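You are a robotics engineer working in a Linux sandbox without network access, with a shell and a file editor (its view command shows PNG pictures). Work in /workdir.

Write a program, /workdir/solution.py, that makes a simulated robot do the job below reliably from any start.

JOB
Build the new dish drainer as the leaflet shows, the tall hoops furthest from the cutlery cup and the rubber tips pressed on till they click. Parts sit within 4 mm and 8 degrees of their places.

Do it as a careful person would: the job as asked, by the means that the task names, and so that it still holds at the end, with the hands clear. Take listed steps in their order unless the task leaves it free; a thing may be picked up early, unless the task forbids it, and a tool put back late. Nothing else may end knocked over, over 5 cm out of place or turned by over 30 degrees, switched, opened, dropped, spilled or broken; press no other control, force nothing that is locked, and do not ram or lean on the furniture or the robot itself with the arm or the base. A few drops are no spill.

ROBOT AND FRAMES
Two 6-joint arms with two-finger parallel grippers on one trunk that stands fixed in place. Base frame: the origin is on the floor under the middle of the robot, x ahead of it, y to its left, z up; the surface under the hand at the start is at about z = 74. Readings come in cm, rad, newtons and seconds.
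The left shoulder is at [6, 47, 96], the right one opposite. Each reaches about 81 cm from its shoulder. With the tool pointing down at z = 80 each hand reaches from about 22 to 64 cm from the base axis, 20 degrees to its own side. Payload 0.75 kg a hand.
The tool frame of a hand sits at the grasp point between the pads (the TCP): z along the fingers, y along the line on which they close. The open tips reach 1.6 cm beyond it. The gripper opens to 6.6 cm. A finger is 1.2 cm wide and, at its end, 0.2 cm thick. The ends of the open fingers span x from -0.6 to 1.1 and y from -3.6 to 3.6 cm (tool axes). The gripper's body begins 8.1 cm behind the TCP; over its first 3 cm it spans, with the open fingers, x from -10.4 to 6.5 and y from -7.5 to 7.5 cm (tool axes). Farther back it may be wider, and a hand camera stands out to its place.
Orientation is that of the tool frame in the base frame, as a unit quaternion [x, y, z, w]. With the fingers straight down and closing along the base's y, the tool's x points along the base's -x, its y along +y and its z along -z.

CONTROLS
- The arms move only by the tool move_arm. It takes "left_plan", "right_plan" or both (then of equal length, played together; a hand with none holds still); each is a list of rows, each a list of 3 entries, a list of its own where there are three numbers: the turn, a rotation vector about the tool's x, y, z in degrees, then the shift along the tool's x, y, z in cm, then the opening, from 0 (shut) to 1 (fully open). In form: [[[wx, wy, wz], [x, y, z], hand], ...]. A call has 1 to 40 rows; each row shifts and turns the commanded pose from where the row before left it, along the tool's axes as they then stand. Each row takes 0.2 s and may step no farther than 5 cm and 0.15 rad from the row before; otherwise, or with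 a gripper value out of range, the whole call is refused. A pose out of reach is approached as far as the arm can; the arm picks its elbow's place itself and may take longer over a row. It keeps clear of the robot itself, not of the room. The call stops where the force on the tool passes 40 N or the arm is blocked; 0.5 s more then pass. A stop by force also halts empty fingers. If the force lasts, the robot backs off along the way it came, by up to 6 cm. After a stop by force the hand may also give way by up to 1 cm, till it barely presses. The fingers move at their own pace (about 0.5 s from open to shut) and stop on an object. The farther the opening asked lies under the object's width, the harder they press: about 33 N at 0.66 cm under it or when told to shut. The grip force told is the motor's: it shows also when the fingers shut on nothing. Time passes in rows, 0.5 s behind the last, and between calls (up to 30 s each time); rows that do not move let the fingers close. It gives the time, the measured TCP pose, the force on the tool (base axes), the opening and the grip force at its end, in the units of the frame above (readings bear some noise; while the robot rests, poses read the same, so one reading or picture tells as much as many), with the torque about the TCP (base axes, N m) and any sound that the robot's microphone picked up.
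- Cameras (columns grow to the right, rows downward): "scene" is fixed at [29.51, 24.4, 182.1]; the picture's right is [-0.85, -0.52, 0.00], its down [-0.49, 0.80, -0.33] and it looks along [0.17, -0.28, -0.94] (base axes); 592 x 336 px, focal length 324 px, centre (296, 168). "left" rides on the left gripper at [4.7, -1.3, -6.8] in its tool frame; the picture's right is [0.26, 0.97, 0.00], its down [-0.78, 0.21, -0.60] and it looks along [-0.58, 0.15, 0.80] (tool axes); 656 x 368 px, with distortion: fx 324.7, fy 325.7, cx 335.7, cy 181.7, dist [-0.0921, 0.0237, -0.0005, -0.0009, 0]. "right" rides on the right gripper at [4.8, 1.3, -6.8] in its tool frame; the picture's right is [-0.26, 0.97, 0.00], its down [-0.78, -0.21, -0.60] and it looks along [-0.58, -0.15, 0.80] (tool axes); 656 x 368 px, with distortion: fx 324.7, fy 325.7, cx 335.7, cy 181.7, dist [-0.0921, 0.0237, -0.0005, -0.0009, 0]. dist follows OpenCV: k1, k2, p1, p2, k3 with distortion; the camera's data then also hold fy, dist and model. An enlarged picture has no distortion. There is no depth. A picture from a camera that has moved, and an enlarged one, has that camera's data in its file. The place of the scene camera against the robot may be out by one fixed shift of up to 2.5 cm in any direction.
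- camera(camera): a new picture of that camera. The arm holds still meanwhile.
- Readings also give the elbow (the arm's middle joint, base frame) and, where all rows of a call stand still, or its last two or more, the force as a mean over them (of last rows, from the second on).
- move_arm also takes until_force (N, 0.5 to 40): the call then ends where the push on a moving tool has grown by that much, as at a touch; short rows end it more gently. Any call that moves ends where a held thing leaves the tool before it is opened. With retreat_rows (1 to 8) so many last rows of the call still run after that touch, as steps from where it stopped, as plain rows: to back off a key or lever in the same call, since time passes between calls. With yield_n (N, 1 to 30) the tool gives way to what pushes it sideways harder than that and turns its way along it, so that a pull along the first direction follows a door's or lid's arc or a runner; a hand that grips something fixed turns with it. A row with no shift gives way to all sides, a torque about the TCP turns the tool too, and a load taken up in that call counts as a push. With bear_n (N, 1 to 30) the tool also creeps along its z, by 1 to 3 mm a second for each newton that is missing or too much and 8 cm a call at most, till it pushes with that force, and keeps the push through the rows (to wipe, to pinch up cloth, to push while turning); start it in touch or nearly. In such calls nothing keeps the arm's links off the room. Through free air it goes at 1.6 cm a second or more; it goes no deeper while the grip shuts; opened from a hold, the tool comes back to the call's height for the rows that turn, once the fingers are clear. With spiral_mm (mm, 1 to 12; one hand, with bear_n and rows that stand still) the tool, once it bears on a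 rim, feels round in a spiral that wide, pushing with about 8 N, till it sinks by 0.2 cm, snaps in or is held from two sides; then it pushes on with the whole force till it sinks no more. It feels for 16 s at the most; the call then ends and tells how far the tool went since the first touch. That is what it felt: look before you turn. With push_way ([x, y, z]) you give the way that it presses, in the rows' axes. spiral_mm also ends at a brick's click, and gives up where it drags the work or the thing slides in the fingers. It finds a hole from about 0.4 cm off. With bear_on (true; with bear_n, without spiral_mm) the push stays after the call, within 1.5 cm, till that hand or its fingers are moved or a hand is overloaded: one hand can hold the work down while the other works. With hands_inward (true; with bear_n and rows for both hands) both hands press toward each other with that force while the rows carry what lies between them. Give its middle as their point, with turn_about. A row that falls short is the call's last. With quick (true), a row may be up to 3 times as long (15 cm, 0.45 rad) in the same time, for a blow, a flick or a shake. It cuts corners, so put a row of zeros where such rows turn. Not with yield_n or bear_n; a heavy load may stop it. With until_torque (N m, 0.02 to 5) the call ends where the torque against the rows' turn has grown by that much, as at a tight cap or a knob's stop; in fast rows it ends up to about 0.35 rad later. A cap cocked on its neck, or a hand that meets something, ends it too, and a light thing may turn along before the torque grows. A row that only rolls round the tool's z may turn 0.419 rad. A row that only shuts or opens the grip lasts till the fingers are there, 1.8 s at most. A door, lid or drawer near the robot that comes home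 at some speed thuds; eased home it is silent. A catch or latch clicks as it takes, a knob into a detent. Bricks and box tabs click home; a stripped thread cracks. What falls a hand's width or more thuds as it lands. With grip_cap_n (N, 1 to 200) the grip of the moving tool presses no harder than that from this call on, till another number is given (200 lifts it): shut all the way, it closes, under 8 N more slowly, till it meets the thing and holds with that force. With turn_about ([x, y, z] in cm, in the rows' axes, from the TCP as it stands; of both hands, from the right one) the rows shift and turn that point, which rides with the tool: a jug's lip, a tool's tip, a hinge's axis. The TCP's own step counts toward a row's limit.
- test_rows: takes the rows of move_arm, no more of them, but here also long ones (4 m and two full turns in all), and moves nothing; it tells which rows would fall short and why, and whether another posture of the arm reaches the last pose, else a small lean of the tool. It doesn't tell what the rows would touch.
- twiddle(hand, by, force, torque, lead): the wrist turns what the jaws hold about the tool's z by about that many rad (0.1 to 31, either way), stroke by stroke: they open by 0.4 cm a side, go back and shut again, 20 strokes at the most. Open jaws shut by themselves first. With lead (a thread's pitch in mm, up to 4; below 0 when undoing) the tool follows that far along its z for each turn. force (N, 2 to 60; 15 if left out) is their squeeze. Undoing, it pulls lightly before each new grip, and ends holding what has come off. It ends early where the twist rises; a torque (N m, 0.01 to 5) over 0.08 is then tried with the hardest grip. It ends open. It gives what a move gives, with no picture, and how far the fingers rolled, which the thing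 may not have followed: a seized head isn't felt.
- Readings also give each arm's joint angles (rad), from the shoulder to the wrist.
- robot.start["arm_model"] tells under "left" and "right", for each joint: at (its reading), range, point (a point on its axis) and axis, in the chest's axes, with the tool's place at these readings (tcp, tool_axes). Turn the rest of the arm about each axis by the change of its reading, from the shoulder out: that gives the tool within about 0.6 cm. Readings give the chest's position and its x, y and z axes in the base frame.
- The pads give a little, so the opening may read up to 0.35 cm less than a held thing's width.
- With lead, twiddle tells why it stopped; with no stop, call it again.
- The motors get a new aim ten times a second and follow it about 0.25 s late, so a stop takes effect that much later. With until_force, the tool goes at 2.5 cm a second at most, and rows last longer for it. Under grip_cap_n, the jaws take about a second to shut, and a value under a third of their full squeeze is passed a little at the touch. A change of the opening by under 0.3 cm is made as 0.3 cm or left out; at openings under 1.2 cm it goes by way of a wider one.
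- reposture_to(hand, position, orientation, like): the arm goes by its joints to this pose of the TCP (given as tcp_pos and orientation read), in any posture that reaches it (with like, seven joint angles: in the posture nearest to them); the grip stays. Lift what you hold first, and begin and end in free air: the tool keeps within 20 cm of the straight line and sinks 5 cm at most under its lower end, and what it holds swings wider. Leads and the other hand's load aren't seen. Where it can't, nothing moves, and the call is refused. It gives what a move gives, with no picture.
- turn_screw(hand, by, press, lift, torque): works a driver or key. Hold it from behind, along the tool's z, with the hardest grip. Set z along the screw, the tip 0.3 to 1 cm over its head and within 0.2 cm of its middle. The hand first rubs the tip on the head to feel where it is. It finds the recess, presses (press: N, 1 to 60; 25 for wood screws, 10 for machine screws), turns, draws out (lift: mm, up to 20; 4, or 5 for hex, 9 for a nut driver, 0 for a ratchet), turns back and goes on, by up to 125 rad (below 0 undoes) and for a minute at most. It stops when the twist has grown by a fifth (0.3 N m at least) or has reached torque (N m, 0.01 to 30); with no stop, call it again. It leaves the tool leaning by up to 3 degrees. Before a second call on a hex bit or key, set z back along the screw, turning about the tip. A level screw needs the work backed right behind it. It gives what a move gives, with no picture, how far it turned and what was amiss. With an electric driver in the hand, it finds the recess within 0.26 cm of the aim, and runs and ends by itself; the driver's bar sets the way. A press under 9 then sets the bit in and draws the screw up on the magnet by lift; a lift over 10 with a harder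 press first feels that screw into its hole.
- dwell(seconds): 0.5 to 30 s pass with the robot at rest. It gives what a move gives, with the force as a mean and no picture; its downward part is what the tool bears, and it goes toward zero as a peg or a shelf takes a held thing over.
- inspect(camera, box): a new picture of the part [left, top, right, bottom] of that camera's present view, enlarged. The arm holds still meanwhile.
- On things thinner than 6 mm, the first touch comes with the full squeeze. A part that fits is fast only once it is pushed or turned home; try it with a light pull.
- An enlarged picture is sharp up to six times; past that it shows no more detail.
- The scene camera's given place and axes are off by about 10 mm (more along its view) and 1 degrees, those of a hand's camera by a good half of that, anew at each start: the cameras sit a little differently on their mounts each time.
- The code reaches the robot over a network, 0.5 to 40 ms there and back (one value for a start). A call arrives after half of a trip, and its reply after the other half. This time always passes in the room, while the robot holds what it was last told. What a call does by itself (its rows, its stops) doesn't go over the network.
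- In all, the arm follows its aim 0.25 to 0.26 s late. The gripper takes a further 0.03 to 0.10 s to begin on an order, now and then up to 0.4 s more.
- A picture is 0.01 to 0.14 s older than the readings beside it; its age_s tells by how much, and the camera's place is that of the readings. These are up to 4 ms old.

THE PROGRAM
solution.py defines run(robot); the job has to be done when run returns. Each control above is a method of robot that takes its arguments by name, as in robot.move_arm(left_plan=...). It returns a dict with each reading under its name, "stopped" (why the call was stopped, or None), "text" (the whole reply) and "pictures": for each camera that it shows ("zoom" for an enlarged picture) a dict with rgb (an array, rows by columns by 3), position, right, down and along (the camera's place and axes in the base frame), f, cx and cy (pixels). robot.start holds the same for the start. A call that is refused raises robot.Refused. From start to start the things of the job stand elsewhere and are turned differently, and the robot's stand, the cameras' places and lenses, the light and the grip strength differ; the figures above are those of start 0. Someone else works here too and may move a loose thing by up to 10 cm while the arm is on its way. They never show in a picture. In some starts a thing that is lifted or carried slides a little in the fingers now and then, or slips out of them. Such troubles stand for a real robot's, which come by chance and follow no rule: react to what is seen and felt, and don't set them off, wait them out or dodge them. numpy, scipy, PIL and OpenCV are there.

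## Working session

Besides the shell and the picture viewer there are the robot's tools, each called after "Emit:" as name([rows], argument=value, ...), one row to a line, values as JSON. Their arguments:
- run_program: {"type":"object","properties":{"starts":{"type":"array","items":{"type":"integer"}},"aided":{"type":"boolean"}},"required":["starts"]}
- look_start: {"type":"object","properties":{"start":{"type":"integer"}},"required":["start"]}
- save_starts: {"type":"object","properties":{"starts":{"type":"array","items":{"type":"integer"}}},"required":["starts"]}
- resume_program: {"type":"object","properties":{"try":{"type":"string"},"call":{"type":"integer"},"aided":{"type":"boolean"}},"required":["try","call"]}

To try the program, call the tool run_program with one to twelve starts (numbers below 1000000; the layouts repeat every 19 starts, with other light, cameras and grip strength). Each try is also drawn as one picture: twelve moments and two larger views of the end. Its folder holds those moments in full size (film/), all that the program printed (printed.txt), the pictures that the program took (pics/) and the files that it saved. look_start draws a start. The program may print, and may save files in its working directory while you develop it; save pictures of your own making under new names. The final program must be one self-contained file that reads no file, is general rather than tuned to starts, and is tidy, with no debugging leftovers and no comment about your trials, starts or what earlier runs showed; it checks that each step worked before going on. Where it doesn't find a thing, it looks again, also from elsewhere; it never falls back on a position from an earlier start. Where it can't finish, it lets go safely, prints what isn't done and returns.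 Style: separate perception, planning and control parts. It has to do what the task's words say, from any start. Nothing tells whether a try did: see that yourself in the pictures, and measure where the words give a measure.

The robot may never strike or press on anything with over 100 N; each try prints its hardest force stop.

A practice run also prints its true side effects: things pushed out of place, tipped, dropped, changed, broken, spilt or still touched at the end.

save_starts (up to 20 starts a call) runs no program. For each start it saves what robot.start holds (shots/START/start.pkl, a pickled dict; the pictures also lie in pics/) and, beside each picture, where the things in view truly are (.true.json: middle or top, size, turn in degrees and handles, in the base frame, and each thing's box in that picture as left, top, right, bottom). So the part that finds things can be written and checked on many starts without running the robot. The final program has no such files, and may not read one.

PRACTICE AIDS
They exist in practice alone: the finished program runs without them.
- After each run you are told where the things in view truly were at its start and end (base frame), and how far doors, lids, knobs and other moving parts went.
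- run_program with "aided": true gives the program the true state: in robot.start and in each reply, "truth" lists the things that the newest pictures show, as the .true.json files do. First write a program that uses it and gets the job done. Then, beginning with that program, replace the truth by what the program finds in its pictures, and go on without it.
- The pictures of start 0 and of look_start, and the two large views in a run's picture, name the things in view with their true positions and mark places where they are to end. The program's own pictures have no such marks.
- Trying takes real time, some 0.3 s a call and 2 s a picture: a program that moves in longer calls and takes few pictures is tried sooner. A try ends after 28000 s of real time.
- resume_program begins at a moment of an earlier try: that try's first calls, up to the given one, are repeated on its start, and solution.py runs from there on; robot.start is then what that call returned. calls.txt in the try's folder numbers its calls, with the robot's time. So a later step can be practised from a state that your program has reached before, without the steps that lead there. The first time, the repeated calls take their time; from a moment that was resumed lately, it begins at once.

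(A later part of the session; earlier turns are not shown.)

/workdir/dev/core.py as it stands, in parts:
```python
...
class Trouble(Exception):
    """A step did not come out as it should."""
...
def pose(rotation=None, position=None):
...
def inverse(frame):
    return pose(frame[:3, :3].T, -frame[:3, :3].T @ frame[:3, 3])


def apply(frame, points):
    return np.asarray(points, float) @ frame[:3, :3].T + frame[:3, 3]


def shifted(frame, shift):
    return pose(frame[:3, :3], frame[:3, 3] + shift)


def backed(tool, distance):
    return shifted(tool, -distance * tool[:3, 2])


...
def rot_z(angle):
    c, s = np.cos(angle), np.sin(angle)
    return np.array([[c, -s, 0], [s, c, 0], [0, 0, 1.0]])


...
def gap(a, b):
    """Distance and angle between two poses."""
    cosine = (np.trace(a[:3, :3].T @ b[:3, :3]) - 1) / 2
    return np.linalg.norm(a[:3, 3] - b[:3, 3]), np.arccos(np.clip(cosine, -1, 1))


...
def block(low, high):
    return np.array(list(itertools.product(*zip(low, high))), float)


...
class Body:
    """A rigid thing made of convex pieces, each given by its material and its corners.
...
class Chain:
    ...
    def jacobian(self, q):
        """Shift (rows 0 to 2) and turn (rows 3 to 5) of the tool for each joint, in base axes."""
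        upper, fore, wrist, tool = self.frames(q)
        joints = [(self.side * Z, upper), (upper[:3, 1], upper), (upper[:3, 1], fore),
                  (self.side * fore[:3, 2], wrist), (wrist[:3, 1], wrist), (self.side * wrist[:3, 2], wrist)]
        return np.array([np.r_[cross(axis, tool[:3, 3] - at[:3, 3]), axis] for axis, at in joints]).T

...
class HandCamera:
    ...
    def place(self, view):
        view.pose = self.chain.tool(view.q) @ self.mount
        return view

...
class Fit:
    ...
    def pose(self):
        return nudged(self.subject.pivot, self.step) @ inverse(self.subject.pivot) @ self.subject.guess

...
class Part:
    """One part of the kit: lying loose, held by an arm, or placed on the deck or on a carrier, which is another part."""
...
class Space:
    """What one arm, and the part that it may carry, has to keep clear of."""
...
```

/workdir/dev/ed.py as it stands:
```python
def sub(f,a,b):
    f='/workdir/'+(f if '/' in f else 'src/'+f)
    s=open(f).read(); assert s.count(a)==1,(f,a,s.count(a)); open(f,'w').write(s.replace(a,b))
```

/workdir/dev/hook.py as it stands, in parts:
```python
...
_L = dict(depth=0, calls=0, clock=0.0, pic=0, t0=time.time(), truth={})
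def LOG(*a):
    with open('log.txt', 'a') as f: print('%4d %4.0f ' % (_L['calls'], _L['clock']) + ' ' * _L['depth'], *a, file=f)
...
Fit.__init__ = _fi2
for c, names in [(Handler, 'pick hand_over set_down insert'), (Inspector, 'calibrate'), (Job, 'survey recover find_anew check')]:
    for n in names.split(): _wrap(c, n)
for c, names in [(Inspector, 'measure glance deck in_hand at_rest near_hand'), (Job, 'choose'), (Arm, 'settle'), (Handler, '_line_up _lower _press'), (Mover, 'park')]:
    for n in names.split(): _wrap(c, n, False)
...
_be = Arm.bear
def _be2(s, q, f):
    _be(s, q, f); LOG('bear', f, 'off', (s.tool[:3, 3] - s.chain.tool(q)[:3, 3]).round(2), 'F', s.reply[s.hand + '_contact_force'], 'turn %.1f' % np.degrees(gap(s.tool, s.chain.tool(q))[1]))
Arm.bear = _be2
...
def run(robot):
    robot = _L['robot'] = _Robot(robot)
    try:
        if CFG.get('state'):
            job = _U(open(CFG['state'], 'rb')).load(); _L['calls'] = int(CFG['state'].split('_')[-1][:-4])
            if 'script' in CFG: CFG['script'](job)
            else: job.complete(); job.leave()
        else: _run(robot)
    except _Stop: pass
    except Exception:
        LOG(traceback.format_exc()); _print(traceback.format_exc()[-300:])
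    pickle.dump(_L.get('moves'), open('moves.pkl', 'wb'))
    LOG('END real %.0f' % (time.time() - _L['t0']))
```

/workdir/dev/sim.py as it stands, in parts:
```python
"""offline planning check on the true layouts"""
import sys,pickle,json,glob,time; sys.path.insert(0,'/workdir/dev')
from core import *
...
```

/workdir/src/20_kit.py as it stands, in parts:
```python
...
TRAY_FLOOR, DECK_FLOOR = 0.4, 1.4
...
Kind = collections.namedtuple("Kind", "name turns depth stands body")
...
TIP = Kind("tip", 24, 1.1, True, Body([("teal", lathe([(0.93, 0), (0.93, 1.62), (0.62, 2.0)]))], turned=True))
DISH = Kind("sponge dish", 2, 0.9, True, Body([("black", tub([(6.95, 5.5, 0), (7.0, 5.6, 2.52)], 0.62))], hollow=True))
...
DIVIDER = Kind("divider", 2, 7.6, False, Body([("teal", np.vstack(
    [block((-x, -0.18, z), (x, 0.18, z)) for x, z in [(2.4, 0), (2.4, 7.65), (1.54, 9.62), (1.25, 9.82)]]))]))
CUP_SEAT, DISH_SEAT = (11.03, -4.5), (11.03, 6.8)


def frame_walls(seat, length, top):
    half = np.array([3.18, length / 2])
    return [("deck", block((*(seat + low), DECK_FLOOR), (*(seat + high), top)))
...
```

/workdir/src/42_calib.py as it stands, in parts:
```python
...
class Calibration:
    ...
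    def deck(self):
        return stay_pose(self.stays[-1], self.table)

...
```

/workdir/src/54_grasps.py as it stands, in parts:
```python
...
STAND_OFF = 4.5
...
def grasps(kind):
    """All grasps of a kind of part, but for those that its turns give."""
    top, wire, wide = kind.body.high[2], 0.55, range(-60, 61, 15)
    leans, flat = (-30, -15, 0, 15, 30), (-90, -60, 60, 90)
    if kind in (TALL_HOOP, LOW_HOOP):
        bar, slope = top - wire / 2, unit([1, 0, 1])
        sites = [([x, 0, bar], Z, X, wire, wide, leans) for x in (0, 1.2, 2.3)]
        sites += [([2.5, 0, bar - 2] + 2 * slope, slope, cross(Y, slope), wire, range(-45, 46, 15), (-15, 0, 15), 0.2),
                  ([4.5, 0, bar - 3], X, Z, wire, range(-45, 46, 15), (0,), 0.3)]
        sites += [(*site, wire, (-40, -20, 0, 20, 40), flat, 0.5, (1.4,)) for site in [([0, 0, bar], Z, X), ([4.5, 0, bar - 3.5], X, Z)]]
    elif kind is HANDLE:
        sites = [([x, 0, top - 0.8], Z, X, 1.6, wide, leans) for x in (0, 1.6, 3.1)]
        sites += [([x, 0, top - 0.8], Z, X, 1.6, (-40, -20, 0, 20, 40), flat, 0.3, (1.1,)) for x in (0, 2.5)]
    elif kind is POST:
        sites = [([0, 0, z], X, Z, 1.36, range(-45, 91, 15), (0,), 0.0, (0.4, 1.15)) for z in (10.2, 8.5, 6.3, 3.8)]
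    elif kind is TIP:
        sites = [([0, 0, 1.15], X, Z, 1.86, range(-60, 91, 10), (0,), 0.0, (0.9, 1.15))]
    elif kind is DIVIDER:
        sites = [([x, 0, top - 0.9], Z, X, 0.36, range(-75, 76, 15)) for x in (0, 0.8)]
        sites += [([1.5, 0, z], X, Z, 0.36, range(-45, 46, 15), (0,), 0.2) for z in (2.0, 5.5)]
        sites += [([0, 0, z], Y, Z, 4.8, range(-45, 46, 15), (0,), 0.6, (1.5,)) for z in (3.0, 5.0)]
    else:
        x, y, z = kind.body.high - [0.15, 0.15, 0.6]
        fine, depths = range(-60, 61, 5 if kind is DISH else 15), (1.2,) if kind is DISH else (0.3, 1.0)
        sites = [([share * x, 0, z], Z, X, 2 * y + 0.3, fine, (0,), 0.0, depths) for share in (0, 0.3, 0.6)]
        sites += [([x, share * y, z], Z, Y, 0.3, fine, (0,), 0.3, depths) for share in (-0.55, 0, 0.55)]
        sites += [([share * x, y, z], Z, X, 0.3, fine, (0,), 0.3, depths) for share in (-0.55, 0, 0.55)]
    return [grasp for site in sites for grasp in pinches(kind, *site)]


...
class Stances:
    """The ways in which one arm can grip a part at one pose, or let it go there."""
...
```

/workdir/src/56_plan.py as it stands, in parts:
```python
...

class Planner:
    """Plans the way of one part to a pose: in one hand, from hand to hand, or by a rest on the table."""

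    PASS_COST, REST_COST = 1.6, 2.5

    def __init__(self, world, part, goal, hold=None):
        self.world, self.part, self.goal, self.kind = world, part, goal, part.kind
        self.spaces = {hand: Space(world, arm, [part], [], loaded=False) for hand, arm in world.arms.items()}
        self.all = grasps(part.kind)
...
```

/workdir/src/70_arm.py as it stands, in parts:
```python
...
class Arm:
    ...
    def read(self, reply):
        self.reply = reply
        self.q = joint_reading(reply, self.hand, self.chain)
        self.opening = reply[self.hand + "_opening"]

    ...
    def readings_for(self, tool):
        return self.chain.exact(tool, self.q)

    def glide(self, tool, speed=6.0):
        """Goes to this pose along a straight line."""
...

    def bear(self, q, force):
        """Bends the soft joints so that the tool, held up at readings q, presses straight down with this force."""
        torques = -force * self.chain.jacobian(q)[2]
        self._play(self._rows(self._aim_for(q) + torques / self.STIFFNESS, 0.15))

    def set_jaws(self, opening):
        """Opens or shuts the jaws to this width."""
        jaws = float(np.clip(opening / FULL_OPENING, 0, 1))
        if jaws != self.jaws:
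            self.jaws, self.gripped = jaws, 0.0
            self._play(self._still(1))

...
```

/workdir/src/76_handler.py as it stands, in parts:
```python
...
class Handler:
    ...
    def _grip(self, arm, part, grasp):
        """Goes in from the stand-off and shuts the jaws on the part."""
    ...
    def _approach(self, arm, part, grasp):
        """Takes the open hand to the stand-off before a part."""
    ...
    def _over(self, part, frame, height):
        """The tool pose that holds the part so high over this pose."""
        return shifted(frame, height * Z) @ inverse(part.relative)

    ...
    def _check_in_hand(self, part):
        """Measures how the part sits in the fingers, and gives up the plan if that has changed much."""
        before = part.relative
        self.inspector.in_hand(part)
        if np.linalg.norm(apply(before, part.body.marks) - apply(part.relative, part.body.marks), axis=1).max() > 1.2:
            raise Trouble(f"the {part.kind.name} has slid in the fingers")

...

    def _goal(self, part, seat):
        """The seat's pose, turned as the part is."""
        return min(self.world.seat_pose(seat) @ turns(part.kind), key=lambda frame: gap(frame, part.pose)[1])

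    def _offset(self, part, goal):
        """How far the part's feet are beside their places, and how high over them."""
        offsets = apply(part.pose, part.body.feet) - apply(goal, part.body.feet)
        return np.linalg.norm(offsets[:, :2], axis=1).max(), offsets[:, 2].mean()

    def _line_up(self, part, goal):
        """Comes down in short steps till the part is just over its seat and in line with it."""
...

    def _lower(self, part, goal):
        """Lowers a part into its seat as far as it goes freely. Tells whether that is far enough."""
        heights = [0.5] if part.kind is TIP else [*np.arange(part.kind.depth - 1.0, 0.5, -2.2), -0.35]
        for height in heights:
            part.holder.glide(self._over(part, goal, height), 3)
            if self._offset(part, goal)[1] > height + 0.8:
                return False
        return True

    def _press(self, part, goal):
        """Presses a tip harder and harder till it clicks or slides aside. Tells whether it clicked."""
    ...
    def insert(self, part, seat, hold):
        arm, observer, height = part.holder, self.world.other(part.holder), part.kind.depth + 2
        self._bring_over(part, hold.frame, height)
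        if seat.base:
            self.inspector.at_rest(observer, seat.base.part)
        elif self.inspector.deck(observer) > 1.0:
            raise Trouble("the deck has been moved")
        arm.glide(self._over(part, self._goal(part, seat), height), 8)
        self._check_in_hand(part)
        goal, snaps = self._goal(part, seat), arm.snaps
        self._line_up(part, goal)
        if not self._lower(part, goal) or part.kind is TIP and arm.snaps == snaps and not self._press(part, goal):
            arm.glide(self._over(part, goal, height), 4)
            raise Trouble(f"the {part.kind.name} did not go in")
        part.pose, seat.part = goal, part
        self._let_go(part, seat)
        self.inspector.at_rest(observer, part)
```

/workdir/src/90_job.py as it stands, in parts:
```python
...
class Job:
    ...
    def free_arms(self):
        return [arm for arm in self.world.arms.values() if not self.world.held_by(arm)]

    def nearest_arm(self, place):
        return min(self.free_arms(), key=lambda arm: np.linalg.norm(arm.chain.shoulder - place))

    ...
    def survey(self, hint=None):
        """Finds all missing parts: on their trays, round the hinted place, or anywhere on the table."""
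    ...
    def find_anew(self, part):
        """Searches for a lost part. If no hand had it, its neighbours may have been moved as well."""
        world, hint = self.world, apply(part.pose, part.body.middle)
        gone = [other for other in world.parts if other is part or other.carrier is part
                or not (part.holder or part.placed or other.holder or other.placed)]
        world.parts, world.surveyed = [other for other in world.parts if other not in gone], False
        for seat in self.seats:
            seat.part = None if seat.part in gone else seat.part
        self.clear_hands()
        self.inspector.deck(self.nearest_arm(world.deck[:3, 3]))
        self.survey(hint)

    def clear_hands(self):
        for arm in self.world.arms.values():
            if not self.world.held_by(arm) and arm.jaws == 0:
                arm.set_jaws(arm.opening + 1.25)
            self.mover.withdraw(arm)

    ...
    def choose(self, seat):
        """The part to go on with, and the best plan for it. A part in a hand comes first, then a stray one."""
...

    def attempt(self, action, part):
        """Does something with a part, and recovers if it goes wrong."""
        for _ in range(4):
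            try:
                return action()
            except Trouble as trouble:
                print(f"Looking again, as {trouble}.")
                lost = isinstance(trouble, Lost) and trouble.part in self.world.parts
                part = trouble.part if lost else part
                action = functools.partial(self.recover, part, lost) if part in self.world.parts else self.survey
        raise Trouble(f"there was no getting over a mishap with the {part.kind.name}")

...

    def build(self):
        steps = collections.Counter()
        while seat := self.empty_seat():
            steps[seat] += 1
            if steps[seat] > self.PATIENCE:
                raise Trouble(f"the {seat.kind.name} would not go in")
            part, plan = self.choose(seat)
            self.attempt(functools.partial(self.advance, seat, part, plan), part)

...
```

```bash
cd /workdir && cat > /tmp/e.py <<'E'
import sys; sys.path.insert(0,'/workdir/dev')
from ed import sub
sub('20_kit.py','''CUP_SEAT, DISH_SEAT = (11.03, -4.5), (11.03, 6.8)
''','''CUP_SEAT, DISH_SEAT = (11.03, -4.5), (11.03, 6.8)
# The near wall of the cup's frame, by which the deck can be taken.
LEDGE = Kind("deck", 2, 0.0, False, Body([("deck", block((-2.8, -0.16, 0), (2.8, 0.16, 1.2)))]))
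LEDGE_PLACE = pose(None, [CUP_SEAT[0], CUP_SEAT[1] - 5.71, DECK_FLOOR])
''')
sub('54_grasps.py','''    elif kind is DIVIDER:''','''    elif kind is LEDGE:
        sites = [([0, 0, top], Z, X, 0.33, range(-45, 46, 15), (0,), 0.0, (0.85,))]
    elif kind is DIVIDER:''')
sub('56_plan.py','''class Planner:''','''def hold_on_deck(world, arm):
    """The best hold of this arm on the deck's ledge."""
    stances = Stances(Space(world, arm, others=[]), grasps(LEDGE), world.deck @ LEDGE_PLACE)
    hold = min(map(stances.hold, range(len(stances.choices))), key=lambda hold: hold.cost + hold.grasp.skew)
    if hold.frame is None:
        raise Trouble("the deck cannot be reached")
    return hold


class Planner:''')
sub('70_arm.py','''    def bear(self, q, force):
        """Bends the soft joints so that the tool, held up at readings q, presses straight down with this force."""
        torques = -force * self.chain.jacobian(q)[2]
''','''    def bear(self, q, force, direction=-Z):
        """Bends the soft joints so that the tool, held up at readings q, presses in this direction with this force."""
        torques = force * direction @ self.chain.jacobian(q)[:3]
''')
sub('76_handler.py','''    def _goal(self, part, seat):''','''    def draw_deck(self, hold, distance):
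        """Takes the deck by its ledge and draws it so far toward the robot. It turns a little as it comes."""
        world, arm, ledge = self.world, hold.arm, Part(self.world, LEDGE, hold.frame)
        self._approach(arm, ledge, hold.grasp)
        self._grip(arm, ledge, hold.grasp)
        start, way = arm.tool, -world.deck[:3, 1]
        q = arm.readings_for(shifted(start, distance * way))
        for force in range(0, 22, 3):
            arm.bear(q, force, way)
            if (arm.tool - start)[:3, 3] @ way > distance - 0.5:
                break
        arm.bear(arm.q, 0)
        shift = (arm.tool - start)[:3, 3] * (1, 1, 0)
        world.deck = shifted(world.deck @ LEDGE_PLACE, shift) @ pose(rot_z(-0.035 * shift @ way)) @ inverse(LEDGE_PLACE)
        arm.set_jaws(hold.grasp.opening)
        arm.glide(backed(arm.tool, STAND_OFF), 4)
        self.inspector.deck(arm)

    def _goal(self, part, seat):''')
sub('76_handler.py','''        heights = [0.5] if part.kind is TIP else [*np.arange(part.kind.depth - 1.0, 0.5, -2.2), -0.35]
        for height in heights:
''','''        if part.kind is not TIP and not self._enter(part, goal):
            return False
        for height in [0.5] if part.kind is TIP else [*np.arange(part.kind.depth - 2.0, 0.5, -2.2), -0.35]:
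''')
sub('76_handler.py','''    def _lower(self, part, goal):''','''    def _enter(self, part, goal):
        """Brings a part's foot in. If it is held up, it is pressed straight down so that the lead-in can guide it."""
        arm, start = part.holder, self._offset(part, goal)[1]
        arm.glide(self._over(part, goal, start - 0.9), 3)
        for force in (4, 7, None):
            height = self._offset(part, goal)[1]
            if height < start - 0.7 or force is None:
                return height < start - 0.7
            arm.bear(arm.readings_for(self._over(part, goal, height)), force)

    def _lower(self, part, goal):''')
sub('76_handler.py','''        arm.glide(self._over(part, self._goal(part, seat), height), 8)
        self._check_in_hand(part)
        goal, snaps = self._goal(part, seat), arm.snaps
        self._line_up(part, goal)
        if not self._lower(part, goal) or part.kind is TIP and arm.snaps == snaps and not self._press(part, goal):
''','''        arm.glide(self._over(part, self._goal(part, seat), height + 3), 8)
        self._check_in_hand(part)
        goal, snaps = self._goal(part, seat), arm.snaps
        aim = shifted(goal, 0.12 * (part.mishaps > 1) * rot_z(2.4 * part.mishaps) @ X)
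        self._line_up(part, aim)
        if not self._lower(part, aim) or part.kind is TIP and arm.snaps == snaps and not self._press(part, aim):
''')
sub('90_job.py','''        self.clear_hands()
        self.inspector.deck(self.nearest_arm(world.deck[:3, 3]))
        self.survey(hint)
''','''        self.take_stock(hint)

    def take_stock(self, hint=None):
        self.clear_hands()
        self.inspector.deck(self.nearest_arm(self.world.deck[:3, 3]))
        self.survey(hint)
''')
sub('90_job.py','''    def attempt(self, action, part):
        """Does something with a part, and recovers if it goes wrong."""''','''    def attempt(self, action, part=None):
        """Does something, with this part or with none, and recovers if it goes wrong."""''')
sub('90_job.py','''if part in self.world.parts else self.survey
        raise Trouble(f"there was no getting over a mishap with the {part.kind.name}")''','''if part in self.world.parts else self.take_stock
        raise Trouble("one mishap followed another")''')
sub('90_job.py','''    def build(self):''','''    def draw_near(self):
        """Draws the deck nearer if the dish's seat is too far for the right hand, but never far from its first place."""
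        world, arm = self.world, self.world.arms["right"]
        beyond = np.linalg.norm((apply(world.deck, [*DISH_SEAT, 0]) - arm.chain.shoulder)[:2]) - 65.5
        allowed = 3.5 - gap(world.deck, world.leaflet)[0]
        if beyond > 0 and allowed > 1 and len(self.free_arms()) == 2:
            self.handler.draw_deck(hold_on_deck(world, arm), min(beyond + 2, allowed))

    def build(self):''')
sub('90_job.py','''            part, plan = self.choose(seat)
''','''            if seat.kind is DISH:
                self.attempt(self.draw_near)
            part, plan = self.choose(seat)
''')
s=open('/workdir/dev/hook.py').read()
s=s.replace("'pick hand_over set_down insert'","'pick hand_over set_down insert draw_deck'").replace("'_line_up _lower _press'","'_line_up _enter _lower _press'").replace("'measure glance deck in_hand","'measure glance deck _deck_anew in_hand")
s=s.replace("def _be2(s, q, f):\n    _be(s, q, f);","def _be2(s, q, f, *a):\n    _be(s, q, f, *a);")
s=s.replace("LOG('END real %.0f' % (time.time() - _L['t0']))","LOG('END real %.0f cpu %.0f' % (time.time() - _L['t0'], time.process_time()))")
open('/workdir/dev/hook.py','w').write(s)
E
python3 /tmp/e.py; ./mk.sh "dict(keepsearch=1,keep=.5)"
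```

```text
(no output)
```

Emit:
run_program(starts=[1,15,7,9])

```text
start 1: the program ran to its end; ended at 2333 s after 1257 calls; force stops 0; side effects: none; picture: runs/026_start1/film.png
truly, at the start (base frame, cm): drainer deck middle [56.7, 0.9, 75.5], turned -87.0 degrees; tall plate hoop middle [62.3, 42.8, 79.3], turned -95.0 degrees; tall plate hoop middle [46.2, 35.6, 79.3], turned -95.0 degrees; tall plate hoop middle [61.6, 34.3, 79.3], turned -95.0 degrees; tall plate hoop middle [47.0, 44.2, 79.3], turned -95.0 degrees; low saucer hoop middle [61.9, 38.6, 77.6], turned -95.0 degrees; low saucer hoop middle [45.8, 31.4, 77.6], turned -95.0 degrees; low saucer hoop middle [61.2, 30.0, 77.6], turned -95.0 degrees; low saucer hoop middle [46.6, 39.9, 77.6], turned -95.0 degrees; beech drainer handle middle [60.8, 25.7, 77.4], turned -95.0 degrees; beech drainer handle middle [45.5, 27.1, 77.4], turned -95.0 degrees; beech glass post middle [64.6, -24.5, 80.4], turned -90.0 degrees; beech glass post middle [64.6, -30.0, 80.4], turned -90.0 degrees; beech glass post middle [64.6, -35.5, 80.4], turned -90.0 degrees; black cutlery cup middle [52.3, -26.4, 78.4], turned -90.0 degrees; teal cutlery divider middle [57.7, -38.5, 79.3], turned -90.0 degrees
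truly, at the end (base frame, cm): drainer deck middle [56.7, 0.9, 75.5], turned -87.0 degrees; tall plate hoop middle [52.5, 5.4, 80.3], turned -87.0 degrees; tall plate hoop middle [52.1, 12.9, 80.3], turned 93.0 degrees; tall plate hoop middle [52.4, 8.0, 80.3], turned -87.0 degrees; tall plate hoop middle [52.2, 10.3, 80.3], turned 93.0 degrees; low saucer hoop middle [53.0, -5.0, 78.6], turned 93.0 degrees; low saucer hoop middle [52.6, 2.8, 78.6], turned -87.0 degrees; low saucer hoop middle [52.9, -2.4, 78.6], turned 93.0 degrees; low saucer hoop middle [52.8, 0.0, 78.6], turned 93.0 degrees; beech drainer handle middle [57.6, -15.1, 78.4], turned 93.0 degrees; beech drainer handle middle [56.0, 16.8, 78.4], turned 93.0 degrees; beech glass post middle [65.1, -2.7, 81.4], turned -147.0 degrees; beech glass post middle [64.4, 12.3, 81.4], turned -40.0 degrees; beech glass post middle [64.8, 4.8, 81.4], turned -39.0 degrees; black cutlery cup middle [52.3, -26.4, 78.4], turned -90.0 degrees; teal cutlery divider middle [57.7, -38.5, 79.3], turned -90.0 degrees

start 15: the program ran to its end; ended at 172 s after 88 calls; force stops 0; side effects: drainer handle is still touched; picture: runs/026_start15/film.png
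truly, at the start (base frame, cm): drainer deck middle [56.6, 1.1, 75.5], turned -91.0 degrees; tall plate hoop middle [61.2, 42.0, 79.3], turned -88.0 degrees; tall plate hoop middle [46.2, 32.8, 79.3], turned -88.0 degrees; tall plate hoop middle [61.6, 33.4, 79.3], turned -88.0 degrees; tall plate hoop middle [45.8, 41.4, 79.3], turned -88.0 degrees; low saucer hoop middle [61.4, 37.7, 77.6], turned -88.0 degrees; low saucer hoop middle [46.3, 28.5, 77.6], turned -88.0 degrees; low saucer hoop middle [61.7, 29.1, 77.6], turned -88.0 degrees; low saucer hoop middle [46.0, 37.1, 77.6], turned -88.0 degrees; beech drainer handle middle [61.9, 24.8, 77.4], turned -88.0 degrees; beech drainer handle middle [46.5, 24.2, 77.4], turned -88.0 degrees; beech glass post middle [69.0, -25.2, 80.4], turned -96.0 degrees; beech glass post middle [68.4, -30.7, 80.4], turned -96.0 degrees; beech glass post middle [67.9, -36.2, 80.4], turned -96.0 degrees; black cutlery cup middle [56.6, -25.9, 78.4], turned -96.0 degrees; teal cutlery divider middle [60.8, -38.4, 79.3], turned -96.0 degrees
truly, at the end (base frame, cm): drainer deck middle [56.6, 1.1, 75.5], turned -91.0 degrees; tall plate hoop middle [61.2, 42.0, 79.3], turned -88.0 degrees; tall plate hoop middle [46.2, 32.8, 79.3], turned -88.0 degrees; tall plate hoop middle [61.6, 33.4, 79.3], turned -88.0 degrees; tall plate hoop middle [45.8, 41.4, 79.3], turned -88.0 degrees; low saucer hoop middle [61.4, 37.7, 77.6], turned -88.0 degrees; low saucer hoop middle [46.3, 28.5, 77.6], turned -88.0 degrees; low saucer hoop middle [61.7, 29.1, 77.6], turned -88.0 degrees; low saucer hoop middle [46.0, 37.1, 77.6], turned -88.0 degrees; beech drainer handle middle [61.9, 24.8, 77.4], turned -88.0 degrees; beech drainer handle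 middle [28.3, 39.4, 105.7], turned -90.0 degrees; beech glass post middle [69.0, -25.2, 80.4], turned -96.0 degrees; beech glass post middle [68.4, -30.7, 80.4], turned -96.0 degrees; beech glass post middle [67.9, -36.2, 80.4], turned -96.0 degrees; black cutlery cup middle [56.6, -25.9, 78.4], turned -96.0 degrees; teal cutlery divider middle [60.8, -38.4, 79.3], turned -96.0 degrees

start 7: the program ran to its end; ended at 2004 s after 1107 calls; force stops 1, the hardest at 40 N; side effects: none; picture: runs/026_start7/film.png
truly, at the start (base frame, cm): drainer deck middle [52.5, 5.2, 75.5], turned -91.0 degrees; tall plate hoop middle [55.8, 50.2, 79.3], turned -88.0 degrees; tall plate hoop middle [40.8, 41.0, 79.3], turned -88.0 degrees; tall plate hoop middle [56.2, 41.6, 79.3], turned -88.0 degrees; tall plate hoop middle [40.4, 49.6, 79.3], turned -88.0 degrees; low saucer hoop middle [56.0, 45.9, 77.6], turned -88.0 degrees; low saucer hoop middle [40.9, 36.7, 77.6], turned -88.0 degrees; low saucer hoop middle [56.3, 37.4, 77.6], turned -88.0 degrees; low saucer hoop middle [40.6, 45.3, 77.6], turned -88.0 degrees; beech drainer handle middle [56.5, 33.1, 77.4], turned -88.0 degrees; beech drainer handle middle [41.1, 32.4, 77.4], turned -88.0 degrees; beech glass post middle [62.7, -18.9, 80.4], turned -92.0 degrees; beech glass post middle [62.5, -24.4, 80.4], turned -92.0 degrees; beech glass post middle [62.4, -29.9, 80.4], turned -92.0 degrees; black cutlery cup middle [50.3, -20.6, 78.4], turned -92.0 degrees; teal cutlery divider middle [55.5, -32.7, 79.3], turned -92.0 degrees
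truly, at the end (base frame, cm): drainer deck middle [52.5, 5.2, 75.5], turned -91.0 degrees; tall plate hoop middle [48.7, 12.5, 80.3], turned 89.0 degrees; tall plate hoop middle [48.7, 15.1, 80.3], turned 89.0 degrees; tall plate hoop middle [48.6, 9.9, 80.3], turned 89.0 degrees; tall plate hoop middle [48.8, 17.7, 80.3], turned -91.0 degrees; low saucer hoop middle [48.5, 2.1, 78.6], turned 89.0 degrees; low saucer hoop middle [48.6, 4.7, 78.6], turned 89.0 degrees; low saucer hoop middle [48.5, -0.5, 78.6], turned -91.0 degrees; low saucer hoop middle [48.6, 7.2, 78.6], turned 89.0 degrees; beech drainer handle middle [52.3, -10.8, 78.4], turned 89.0 degrees; beech drainer handle middle [52.8, 21.3, 78.4], turned 89.0 degrees; beech glass post middle [60.9, 16.0, 81.4], turned -4.0 degrees; beech glass post middle [60.7, 1.0, 81.4], turned -4.0 degrees; beech glass post middle [60.8, 8.5, 81.4], turned -17.0 degrees; black cutlery cup middle [50.3, -20.6, 78.4], turned -92.0 degrees; teal cutlery divider middle [55.5, -32.8, 79.3], turned -92.0 degrees

start 9: the program ran to its end; ended at 1432 s after 795 calls; force stops 0; side effects: none; picture: runs/026_start9/film.png
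truly, at the start (base frame, cm): drainer deck middle [53.5, -14.5, 75.5], turned -87.0 degrees; tall plate hoop middle [59.5, 28.4, 79.3], turned -91.0 degrees; tall plate hoop middle [43.9, 20.2, 79.3], turned -91.0 degrees; tall plate hoop middle [59.3, 19.8, 79.3], turned -91.0 degrees; tall plate hoop middle [44.1, 28.8, 79.3], turned -91.0 degrees; low saucer hoop middle [59.4, 24.1, 77.6], turned -91.0 degrees; low saucer hoop middle [43.8, 15.9, 77.6], turned -91.0 degrees; low saucer hoop middle [59.2, 15.5, 77.6], turned -91.0 degrees; low saucer hoop middle [44.0, 24.5, 77.6], turned -91.0 degrees; beech drainer handle middle [59.1, 11.2, 77.4], turned -91.0 degrees; beech drainer handle middle [43.7, 11.6, 77.4], turned -91.0 degrees; beech glass post middle [62.1, -38.8, 80.4], turned -90.0 degrees; beech glass post middle [62.1, -44.3, 80.4], turned -90.0 degrees; beech glass post middle [62.1, -49.8, 80.4], turned -90.0 degrees; black cutlery cup middle [49.8, -40.8, 78.4], turned -90.0 degrees; teal cutlery divider middle [55.3, -52.8, 79.3], turned -90.0 degrees
truly, at the end (base frame, cm): drainer deck middle [53.5, -14.5, 75.5], turned -87.0 degrees; tall plate hoop middle [49.2, -9.8, 80.3], turned 93.0 degrees; tall plate hoop middle [48.8, -2.3, 80.3], turned 93.0 degrees; tall plate hoop middle [49.1, -7.5, 80.3], turned 93.0 degrees; tall plate hoop middle [48.9, -4.9, 80.3], turned -87.0 degrees; low saucer hoop middle [49.8, -20.5, 78.6], turned -87.0 degrees; low saucer hoop middle [49.4, -12.7, 78.6], turned 93.0 degrees; low saucer hoop middle [49.7, -17.8, 78.6], turned 93.0 degrees; low saucer hoop middle [49.5, -15.3, 78.6], turned 93.0 degrees; beech drainer handle middle [54.4, -30.5, 78.4], turned 93.0 degrees; beech drainer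 handle middle [52.5, 1.6, 78.4], turned -87.0 degrees; beech glass post middle [62.1, -38.8, 80.4], turned -90.0 degrees; beech glass post middle [62.1, -44.3, 80.4], turned -90.0 degrees; beech glass post middle [62.1, -49.8, 80.4], turned -90.0 degrees; black cutlery cup middle [49.8, -40.8, 78.4], turned -90.0 degrees; teal cutlery divider middle [55.3, -52.8, 79.3], turned -90.0 degrees
```

```bash
cd /workdir; python3 lg.py 026 | cut -c1-260
```

```text
## 026_start1
 cali surv
0 handle: pickL inseL 0.07 0.13/0.5
1 handle: pickL handR inseR 0.06 b4 b7
    @187 PRINT Looking again, as the handle did not go in.
    reco inseR 0.09 0.34/1.1
2 tall hoop: pickL inseL 0.02 0.25/3.6
3 tall hoop: pickL (glance q0.59 018) inseL
    @296 PRINT Looking again, as the tall hoop has slid in the fingers.
    reco handR inseR
    @332 PRINT Looking again, as the tall hoop has slid in the fingers.
    reco handL inseL
    @368 PRINT Looking again, as the tall hoop has slid in the fingers.
    reco inseL 0.13 b4 0.27/1.5
4 tall hoop: pickL inseL 0.14 b4 b7
    @449 PRINT Looking again, as the tall hoop did not go in.
    reco inseL 0.06 0.09/0.1
5 tall hoop: pickL inseL 0.04 0.07/0.1
6 low hoop: pickL inseL 0.05 0.07/0.4
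7 low hoop: pickL inseL 0.19 0.27/1.8
8 low hoop: pickL handR inseR 0.07 0.33/0.2
9 low hoop: pickL handR inseR 0.10 b4 b7
    @733 PRINT Looking again, as the low hoop did not go in.
    reco inseR 0.07 0.17/0.8
10 post: pickR handL inseL 0.04 0.11/0.2
11 post: pickR handL inseL 0.03 b4 0.16/0.3
12 post: pickR inseR 0.07 b4 b7
    @936 PRINT Looking again, as the post did not go in.
    reco inseR 0.10
    @981 PRINT Looking again, as the post did not go in.
    reco inseR 0.07
    @1014 PRINT Looking again, as the post did not go in.
    reco inseR 0.08 0.25/0.2
13 tip: pickR set_R pickL inseL 0.04 b6 CLICK b10 b0 0.18/0.4 0.20/0.2
14 tip: pickR set_R (q0.53 099) pickL inseL 0.03 CLICK b6 b0 0.19/0.1 0.06/0.9
15 tip: pickR inseR (q0.00 107)
    @1230 PRINT Looking again, as the tip is not where it was.
    reco
    @1239 find tip 0 of 1 108_find 108_find
    find
    @1240 !! move_arm None heard: thud
    surv
    @1255 find tip 1 of 1 [63.51 2.37 76.91 h24 l150.8] 110_find 110_find
    0.20/0.4
    @1255 PRINT Gave up: no way was found to bring the tip to its place. Not put in: tip (1), sponge dish (1), cup (1), divider (1)
   
1257 2333  END real 1296 cpu 113
## 026_start15
 cali surv
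0 handle: pickL inseL
    @84 PRINT Looking again, as the right arm finds no way aside.
    reco
    @85 PRINT Looking again, as the right arm cannot go straight there.
    reco
    @86 PRINT Looking again, as the right arm cannot go straight there.
    reco
    @87 PRINT Looking again, as the right arm cannot go straight there.
   
    @87 PRINT Gave up: one mishap followed another. Not put in: handle (2), tall hoop (4), low hoop (4), post (3), tip (3), sponge dish (1), cup (1), divider (1)
   
  88  172  END real 80 cpu 16
## 026_start7
 cali surv
0 handle: pickL inseL 0.05 0.09/0.3
1 handle: pickL handR inseR 0.04 b4 b7
    @168 PRINT Looking again, as the handle did not go in.
    reco inseR 0.05 0.24/0.5
2 tall hoop: pickL inseL 0.02 0.01/0.3
3 tall hoop: pickL inseL 0.06 0.09/0.2
4 tall hoop: pickL inseL 0.05 b4 b7
    @296 PRINT Looking again, as the tall hoop did not go in.
    reco inseL 0.06 0.10/0.0
5 tall hoop: pickL inseL 0.05 b4 b7
    @352 PRINT Looking again, as the tall hoop did not go in.
    reco inseL 0.24 b4 0.40/3.3
    @393 PRINT The tall hoop does not sit right.
    pickL inseL 0.20 b4 b7
    @437 PRINT Looking again, as the tall hoop did not go in.
    reco inseL 0.18 b4
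    @479 !! move_arm None right hand out of reach, approached as far as the arm can: row 12 (row 12: the arm would meet the robot's body; short by 1.3 cm and 0.017 rad)
   
    @479 PRINT Looking again, as the right arm stopped: out of reach.
    reco 0.17/0.4
6 low hoop: pickL inseL 0.03 0.25/2.2
7 low hoop: pickL inseL 0.04 0.25/0.5
8 low hoop: pickL inseL 0.06 0.10/0.2
9 low hoop: pickL inseL 0.08 0.12/0.8
10 post: pickR handL inseL 0.09
    @718 PRINT Looking again, as the post did not go in.
    reco inseL 0.12
    @747 PRINT Looking again, as the post did not go in.
    reco inseL 0.06
    @774 PRINT Looking again, as the post did not go in.
    reco inseL 0.05 0.08/0.2
11 post: pickR handL inseL 0.06 0.10/0.2
12 post: pickR inseR 0.07 b4
    @889 !! move_arm stopped in row 5 (right hand): the force on the tool passed its limit at 40 N (the readings are from after the stop) (hand on the other arm); the commanded pose is now the measured one stops so far: 1, the hardest at 4
   
    @889 PRINT Looking again, as the right arm stopped: stopped in row 5 (right hand): the force on the tool passed its limit at 40 N (the readings are from after the stop) (hand on the other arm); the commanded pose is now the measured on
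    reco
    @890 !! move_arm None stops so far: 1, the hardest at 40 N
   
    @891 !! move_arm None stops so far: 1, the hardest at 40 N
   
    @892 !! move_arm None stops so far: 1, the hardest at 40 N
   
    @894 !! reposture_to None stops so far: 1, the hardest at 40 N
   
    @895 !! move_arm None stops so far: 1, the hardest at 40 N
    0.19/0.3
13 tip: pickR
    @897 !! move_arm None stops so far: 1, the hardest at 40 N
   
    @898 !! move_arm None stops so far: 1, the hardest at 40 N
   
    @899 !! reposture_to None stops so far: 1, the hardest at 40 N
   
    @900 !! move_arm None stops so far: 1, the hardest at 40 N
   
    @901 !! move_arm None stops so far: 1, the hardest at 40 N
   
    @903 !! move_arm None stops so far: 1, the hardest at 40 N
   
    @904 !! move_arm None stops so far: 1, the hardest at 40 N
   
    @905 !! move_arm None stops so far: 1, the hardest at 40 N
   
    @906 !! move_arm None stops so far: 1, the hardest at 40 N
   
    @907 !! move_arm None stops so far: 1, the hardest at 40 N
   
    @908 !! move_arm None stops so far: 1, the hardest at 40 N
   
    @909 !! move_arm None stops so far: 1, the hardest at 40 N
   
    @910 !! move_arm None stops so far: 1, the hardest at 40 N
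    set_R
    @911 !! move_arm None stops so far: 1, the hardest at 40 N
   
    @912 !! move_arm None stops so far: 1, the hardest at 40 N
   
    @914 !! move_arm None stops so far: 1, the hardest at 40 N
   
    @916 !! move_arm None stops so far: 1, the hardest at 40 N
   
    @918 !! move_arm None stops so far: 1, the hardest at 40 N
   
    @920 !! move_arm None stops so far: 1, the hardest at 40 N
   
    @921 !! move_arm None stops so far: 1, the hardest at 40 N
   
    @922 !! move_arm None stops so far: 1, the hardest at 40 N
   
    @923 !! move_arm None stops so far: 1, the hardest at 40 N
   
    @924 !! move_arm None stops so far: 1, the hardest at 40 N
   
    @926 !! move_arm None stops so far: 1, the hardest at 40 N
    pickL
    @928 !! move_arm None stops so far: 1, the hardest at 40 N
   
    @929 !! move_arm None stops so far: 1, the hardest at 40 N
   
    @930 !! move_arm None stops so far: 1, the hardest at 40 N
   
    @931 !! move_arm None stops so far: 1, the hardest at 40 N
   
    @933 !! move_arm None stops so far: 1, the hardest at 40 N
   
    @934 !! move_arm None stops so far: 1, the hardest at 40 N
   
    @935 !! move_arm None stops so far: 1, the hardest at 40 N
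   
    @936 !! move_arm None stops so far: 1, the hardest at 40 N
   
    @937 !! move_arm None stops so far: 1, the hardest at 40 N
   
    @938 !! move_arm None stops so far: 1, the hardest at 40 N
   
    @939 !! move_arm None stops so far: 1, the hardest at 40 N
   
    @940 !! move_arm None stops so far: 1, the hardest at 40 N
   
    @941 !! move_arm None stops so far: 1, the hardest at 40 N
   
    @942 !! move_arm None stops so far: 1, the hardest at 40 N
   
    @943 !! move_arm None stops so far: 1, the hardest at 40 N
    inseL
    @944 !! move_arm None stops so far: 1, the hardest at 40 N
   
    @945 !! move_arm None stops so far: 1, the hardest at 40 N
   
    @946 !! move_arm None stops so far: 1, the hardest at 40 N
   
    @948 !! move_arm None stops so far: 1, the hardest at 40 N
   
    @950 !! move_arm None stops so far: 1, the hardest at 40 N
   
    @951 !! move_arm None stops so far: 1, the hardest at 40 N
   
    @953 !! move_arm None stops so far: 1, the hardest at 40 N
   
    @954 !! move_arm None stops so far: 1, the hardest at 40 N
   
    @956 !! move_arm None stops so far: 1, the hardest at 40 N
   
    @958 !! move_arm None stops so far: 1, the hardest at 40 N
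   
    @960 !! move_arm None stops so far: 1, the hardest at 40 N
   
    @961 !! move_arm None stops so far: 1, the hardest at 40 N
   
    @962 !! move_arm None stops so far: 1, the hardest at 40 N
   
    @963 !! move_arm None stops so far: 1, the hardest at 40 N
   
    @964 !! move_arm None stops so far: 1, the hardest at 40 N
    0.06
    @965 !! move_arm None stops so far: 1, the hardest at 40 N
   
    @966 !! move_arm None stops so far: 1, the hardest at 40 N
    b6 CLICK b10
    @968 !! move_arm None stops so far: 1, the hardest at 40 N
    b0
    @969 !! move_arm None stops so far: 1, the hardest at 40 N
   
    @970 !! move_arm None stops so far: 1, the hardest at 40 N
   
    @972 !! move_arm None stops so far: 1, the hardest at 40 N
    0.09/0.1 0.06/0.2
14 tip: pickR
    @974 !! move_arm None stops so far: 1, the hardest at 40 N
   
    @975 !! move_arm None stops so far: 1, the hardest at 40 N
   
    @976 !! move_arm None stops so far: 1, the hardest at 40 N
   
    @978 !! move_arm None stops so far: 1, the hardest at 40 N
   
    @979 !! move_arm None stops so far: 1, the hardest at 40 N
   
    @980 !! move_arm None stops so far: 1, the hardest at 40 N
   
    @981 !! move_arm None stops so far: 1, the hardest at 40 N
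   
    @982 !! move_arm None stops so far: 1, the hardest at 40 N
   
    @983 !! move_arm None stops so far: 1, the hardest at 40 N
   
    @984 !! move_arm None stops so far: 1, the hardest at 40 N
    set_R
    @985 !! reposture_to None stops so far: 1, the hardest at 40 N
   
    @986 !! move_arm None stops so far: 1, the hardest at 40 N
   
    @987 !! move_arm None stops so far: 1, the hardest at 40 N
   
    @988 !! move_arm None stops so far: 1, the hardest at 40 N
   
    @989 !! move_arm None stops so far: 1, the hardest at 40 N
   
    @991 !! move_arm None stops so far: 1, the hardest at 40 N
   
    @993 !! move_arm None stops so far: 1, the hardest at 40 N
   
    @995 !! move_arm None stops so far: 1, the hardest at 40 N
   
    @997 !! move_arm None stops so far: 1, the hardest at 40 N
   
    @998 !! move_arm None stops so far: 1, the hardest at 40 N
   
    @999 !! move_arm None stops so far: 1, the hardest at 40 N
   
    @1000 !! move_arm None stops so far: 1, the hardest at 40 N
   
    @1002 !! move_arm None stops so far: 1, the hardest at 40 N
    pickL
    @1004 !! move_arm None stops so far: 1, the hardest at 40 N
   
    @1005 !! reposture_to None stops so far: 1, the hardest at 40 N
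   
    @1006 !! move_arm None stops so far: 1, the hardest at 40 N
   
    @1007 !! move_arm None stops so far: 1, the hardest at 40 N
   
    @1008 !! move_arm None stops so far: 1, the hardest at 40 N
   
    @1010 !! move_arm None stops so far: 1, the hardest at 40 N
   
    @1011 !! move_arm None stops so far: 1, the hardest at 40 N
   
    @1012 !! move_arm None stops so far: 1, the hardest at 40 N
   
    @1013 !! move_arm None stops so far: 1, the hardest at 40 N
   
    @1014 !! move_arm None stops so far: 1, the hardest at 40 N
   
    @1015 !! move_arm None stops so far: 1, the hardest at 40 N
    inseL
    @1016 !! move_arm None stops so far: 1, the hardest at 40 N
   
    @1017 !! move_arm None stops so far: 1, the hardest at 40 N
   
    @1018 !! move_arm None stops so far: 1, the hardest at 40 N
   
    @1019 !! move_arm None stops so far: 1, the hardest at 40 N
   
    @1021 !! move_arm None stops so far: 1, the hardest at 40 N
   
    @1023 !! move_arm None stops so far: 1, the hardest at 40 N
   
    @1024 !! move_arm None stops so far: 1, the hardest at 40 N
   
    @1026 !! move_arm None stops so far: 1, the hardest at 40 N
   
    @1027 !! move_arm None stops so far: 1, the hardest at 40 N
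   
    @1029 !! move_arm None stops so far: 1, the hardest at 40 N
   
    @1031 !! move_arm None stops so far: 1, the hardest at 40 N
   
    @1033 !! move_arm None stops so far: 1, the hardest at 40 N
   
    @1034 !! move_arm None stops so far: 1, the hardest at 40 N
   
    @1035 !! move_arm None stops so far: 1, the hardest at 40 N
   
    @1036 !! move_arm None stops so far: 1, the hardest at 40 N
   
    @1037 !! move_arm None stops so far: 1, the hardest at 40 N
   
    @1038 !! move_arm None stops so far: 1, the hardest at 40 N
   
    @1039 !! move_arm None stops so far: 1, the hardest at 40 N
   
    @1040 !! move_arm None stops so far: 1, the hardest at 40 N
   
    @1041 !! move_arm None stops so far: 1, the hardest at 40 N
   
    @1042 !! move_arm None stops so far: 1, the hardest at 40 N
   
    @1043 !! move_arm None stops so far: 1, the hardest at 40 N
   
    @1044 !! move_arm None stops so far: 1, the hardest at 40 N
   
    @1045 !! move_arm None stops so far: 1, the hardest at 40 N
   
    @1046 !! move_arm None stops so far: 1, the hardest at 40 N
   
    @1047 !! move_arm None stops so far: 1, the hardest at 40 N
   
    @1048 !! move_arm None stops so far: 1, the hardest at 40 N
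   
    @1049 !! move_arm None stops so far: 1, the hardest at 40 N
   
    @1050 !! move_arm None stops so far: 1, the hardest at 40 N
   
    @1051 !! move_arm None stops so far: 1, the hardest at 40 N
   
    @1052 !! move_arm None stops so far: 1, the hardest at 40 N
    0.09
    @1053 !! move_arm None stops so far: 1, the hardest at 40 N
    CLICK b6
    @1055 !! move_arm None stops so far: 1, the hardest at 40 N
    b0
    @1056 !! move_arm None stops so far: 1, the hardest at 40 N
   
    @1057 !! move_arm None stops so far: 1, the hardest at 40 N
   
    @1059 !! move_arm None stops so far: 1, the hardest at 40 N
    0.04/0.3 0.05/0.4
15 tip: pickR
    @1061 !! move_arm None stops so far: 1, the hardest at 40 N
   
    @1062 !! move_arm None stops so far: 1, the hardest at 40 N
   
    @1063 !! move_arm None stops so far: 1, the hardest at 40 N
   
    @1065 !! move_arm None stops so far: 1, the hardest at 40 N
   
    @1066 !! move_arm None stops so far: 1, the hardest at 40 N
   
    @1067 !! move_arm None stops so far: 1, the hardest at 40 N
   
    @1068 !! move_arm None stops so far: 1, the hardest at 40 N
   
    @1069 !! move_arm None stops so far: 1, the hardest at 40 N
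   
    @1070 !! move_arm None stops so far: 1, the hardest at 40 N
    inseR
    @1071 !! move_arm None stops so far: 1, the hardest at 40 N
   
    @1072 !! move_arm None stops so far: 1, the hardest at 40 N
   
    @1073 !! move_arm None stops so far: 1, the hardest at 40 N
   
    @1075 !! move_arm None stops so far: 1, the hardest at 40 N
   
    @1076 !! move_arm None stops so far: 1, the hardest at 40 N
   
    @1078 !! move_arm None stops so far: 1, the hardest at 40 N
   
    @1079 !! reposture_to None stops so far: 1, the hardest at 40 N
   
    @1080 !! move_arm None stops so far: 1, the hardest at 40 N
   
    @1082 !! move_arm None stops so far: 1, the hardest at 40 N
   
    @1084 !! move_arm None stops so far: 1, the hardest at 40 N
   
    @1086 !! move_arm None stops so far: 1, the hardest at 40 N
   
    @1088 !! move_arm None stops so far: 1, the hardest at 40 N
   
    @1089 !! move_arm None stops so far: 1, the hardest at 40 N
   
    @1090 !! move_arm None stops so far: 1, the hardest at 40 N
   
    @1091 !! move_arm None stops so far: 1, the hardest at 40 N
   
    @1092 !! move_arm None stops so far: 1, the hardest at 40 N
   
    @1093 !! move_arm None stops so far: 1, the hardest at 40 N
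   
    @1094 !! move_arm None stops so far: 1, the hardest at 40 N
   
    @1095 !! move_arm None stops so far: 1, the hardest at 40 N
   
    @1096 !! move_arm None stops so far: 1, the hardest at 40 N
   
    @1097 !! move_arm None stops so far: 1, the hardest at 40 N
    0.06
    @1098 !! move_arm None stops so far: 1, the hardest at 40 N
   
    @1099 !! move_arm None stops so far: 1, the hardest at 40 N
   
    @1099 PRINT Looking again, as the tip did not go in.
    reco
    @1100 !! dwell None stops so far: 1, the hardest at 40 N
   
    @1101 !! move_arm None stops so far: 1, the hardest at 40 N
    0.22/0.3
    @1101 PRINT Gave up: no way was found to bring the tip to its place. Not put in: tip (1), sponge dish (1), cup (1), divider (1)
   
    @1102 !! move_arm None stops so far: 1, the hardest at 40 N
   
    @1103 !! move_arm None stops so far: 1, the hardest at 40 N
   
    @1104 !! move_arm None stops so far: 1, the hardest at 40 N
   
    @1105 !! move_arm None stops so far: 1, the hardest at 40 N
   
    @1106 !! move_arm None stops so far: 1, the hardest at 40 N
   
    @1107 !! move_arm None stops so far: 1, the hardest at 40 N
   
1107 2004  END real 1114 cpu 83
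## 026_start9
 cali surv
0 handle: pickL inseL 0.10 0.16/2.7
1 handle: pickL handR inseR 0.01 0.12/0.1
2 tall hoop: pickL inseL 0.09 b4 b7
    @210 PRINT Looking again, as the tall hoop did not go in.
    reco inseL 0.02 0.05/0.1
3 tall hoop: pickL inseL 0.02 b4 0.01/0.2
4 tall hoop: pickL handR inseR 0.06 b4 0.11/0.8
5 tall hoop: pickL handR inseR 0.03 0.20/3.0
6 low hoop: pickL handR inseR 0.19 b4 b7
    @489 PRINT Looking again, as the low hoop did not go in.
    reco inseR 0.03 b4 b7
    @511 PRINT Looking again, as the low hoop did not go in.
    reco inseR 0.08 b4 b7
    @540 PRINT Looking again, as the low hoop did not go in.
    reco inseR 0.12 b4 b7
    @570 PRINT Looking again, as the low hoop did not go in.
    reco inseR 0.09 0.12/1.0
7 low hoop: pickL handR inseR 0.07 b4 0.16/1.5
8 low hoop: pickL handR inseR 0.02 0.07/1.2
9 low hoop: pickL handR inseR 0.09 b4 0.10/0.7
10 post: pickR
    @794 PRINT Looking again, as the right arm cannot go straight there.
    reco
    @794 PRINT Looking again, as the right arm cannot go straight there.
    reco
    @794 PRINT Looking again, as the right arm cannot go straight there.
    reco
    @794 PRINT Looking again, as the right arm cannot go straight there.
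   
    @794 PRINT Gave up: one mishap followed another. Not put in: post (3), tip (3), sponge dish (1), cup (1), divider (1)
   
 795 1432  END real 713 cpu 51
```

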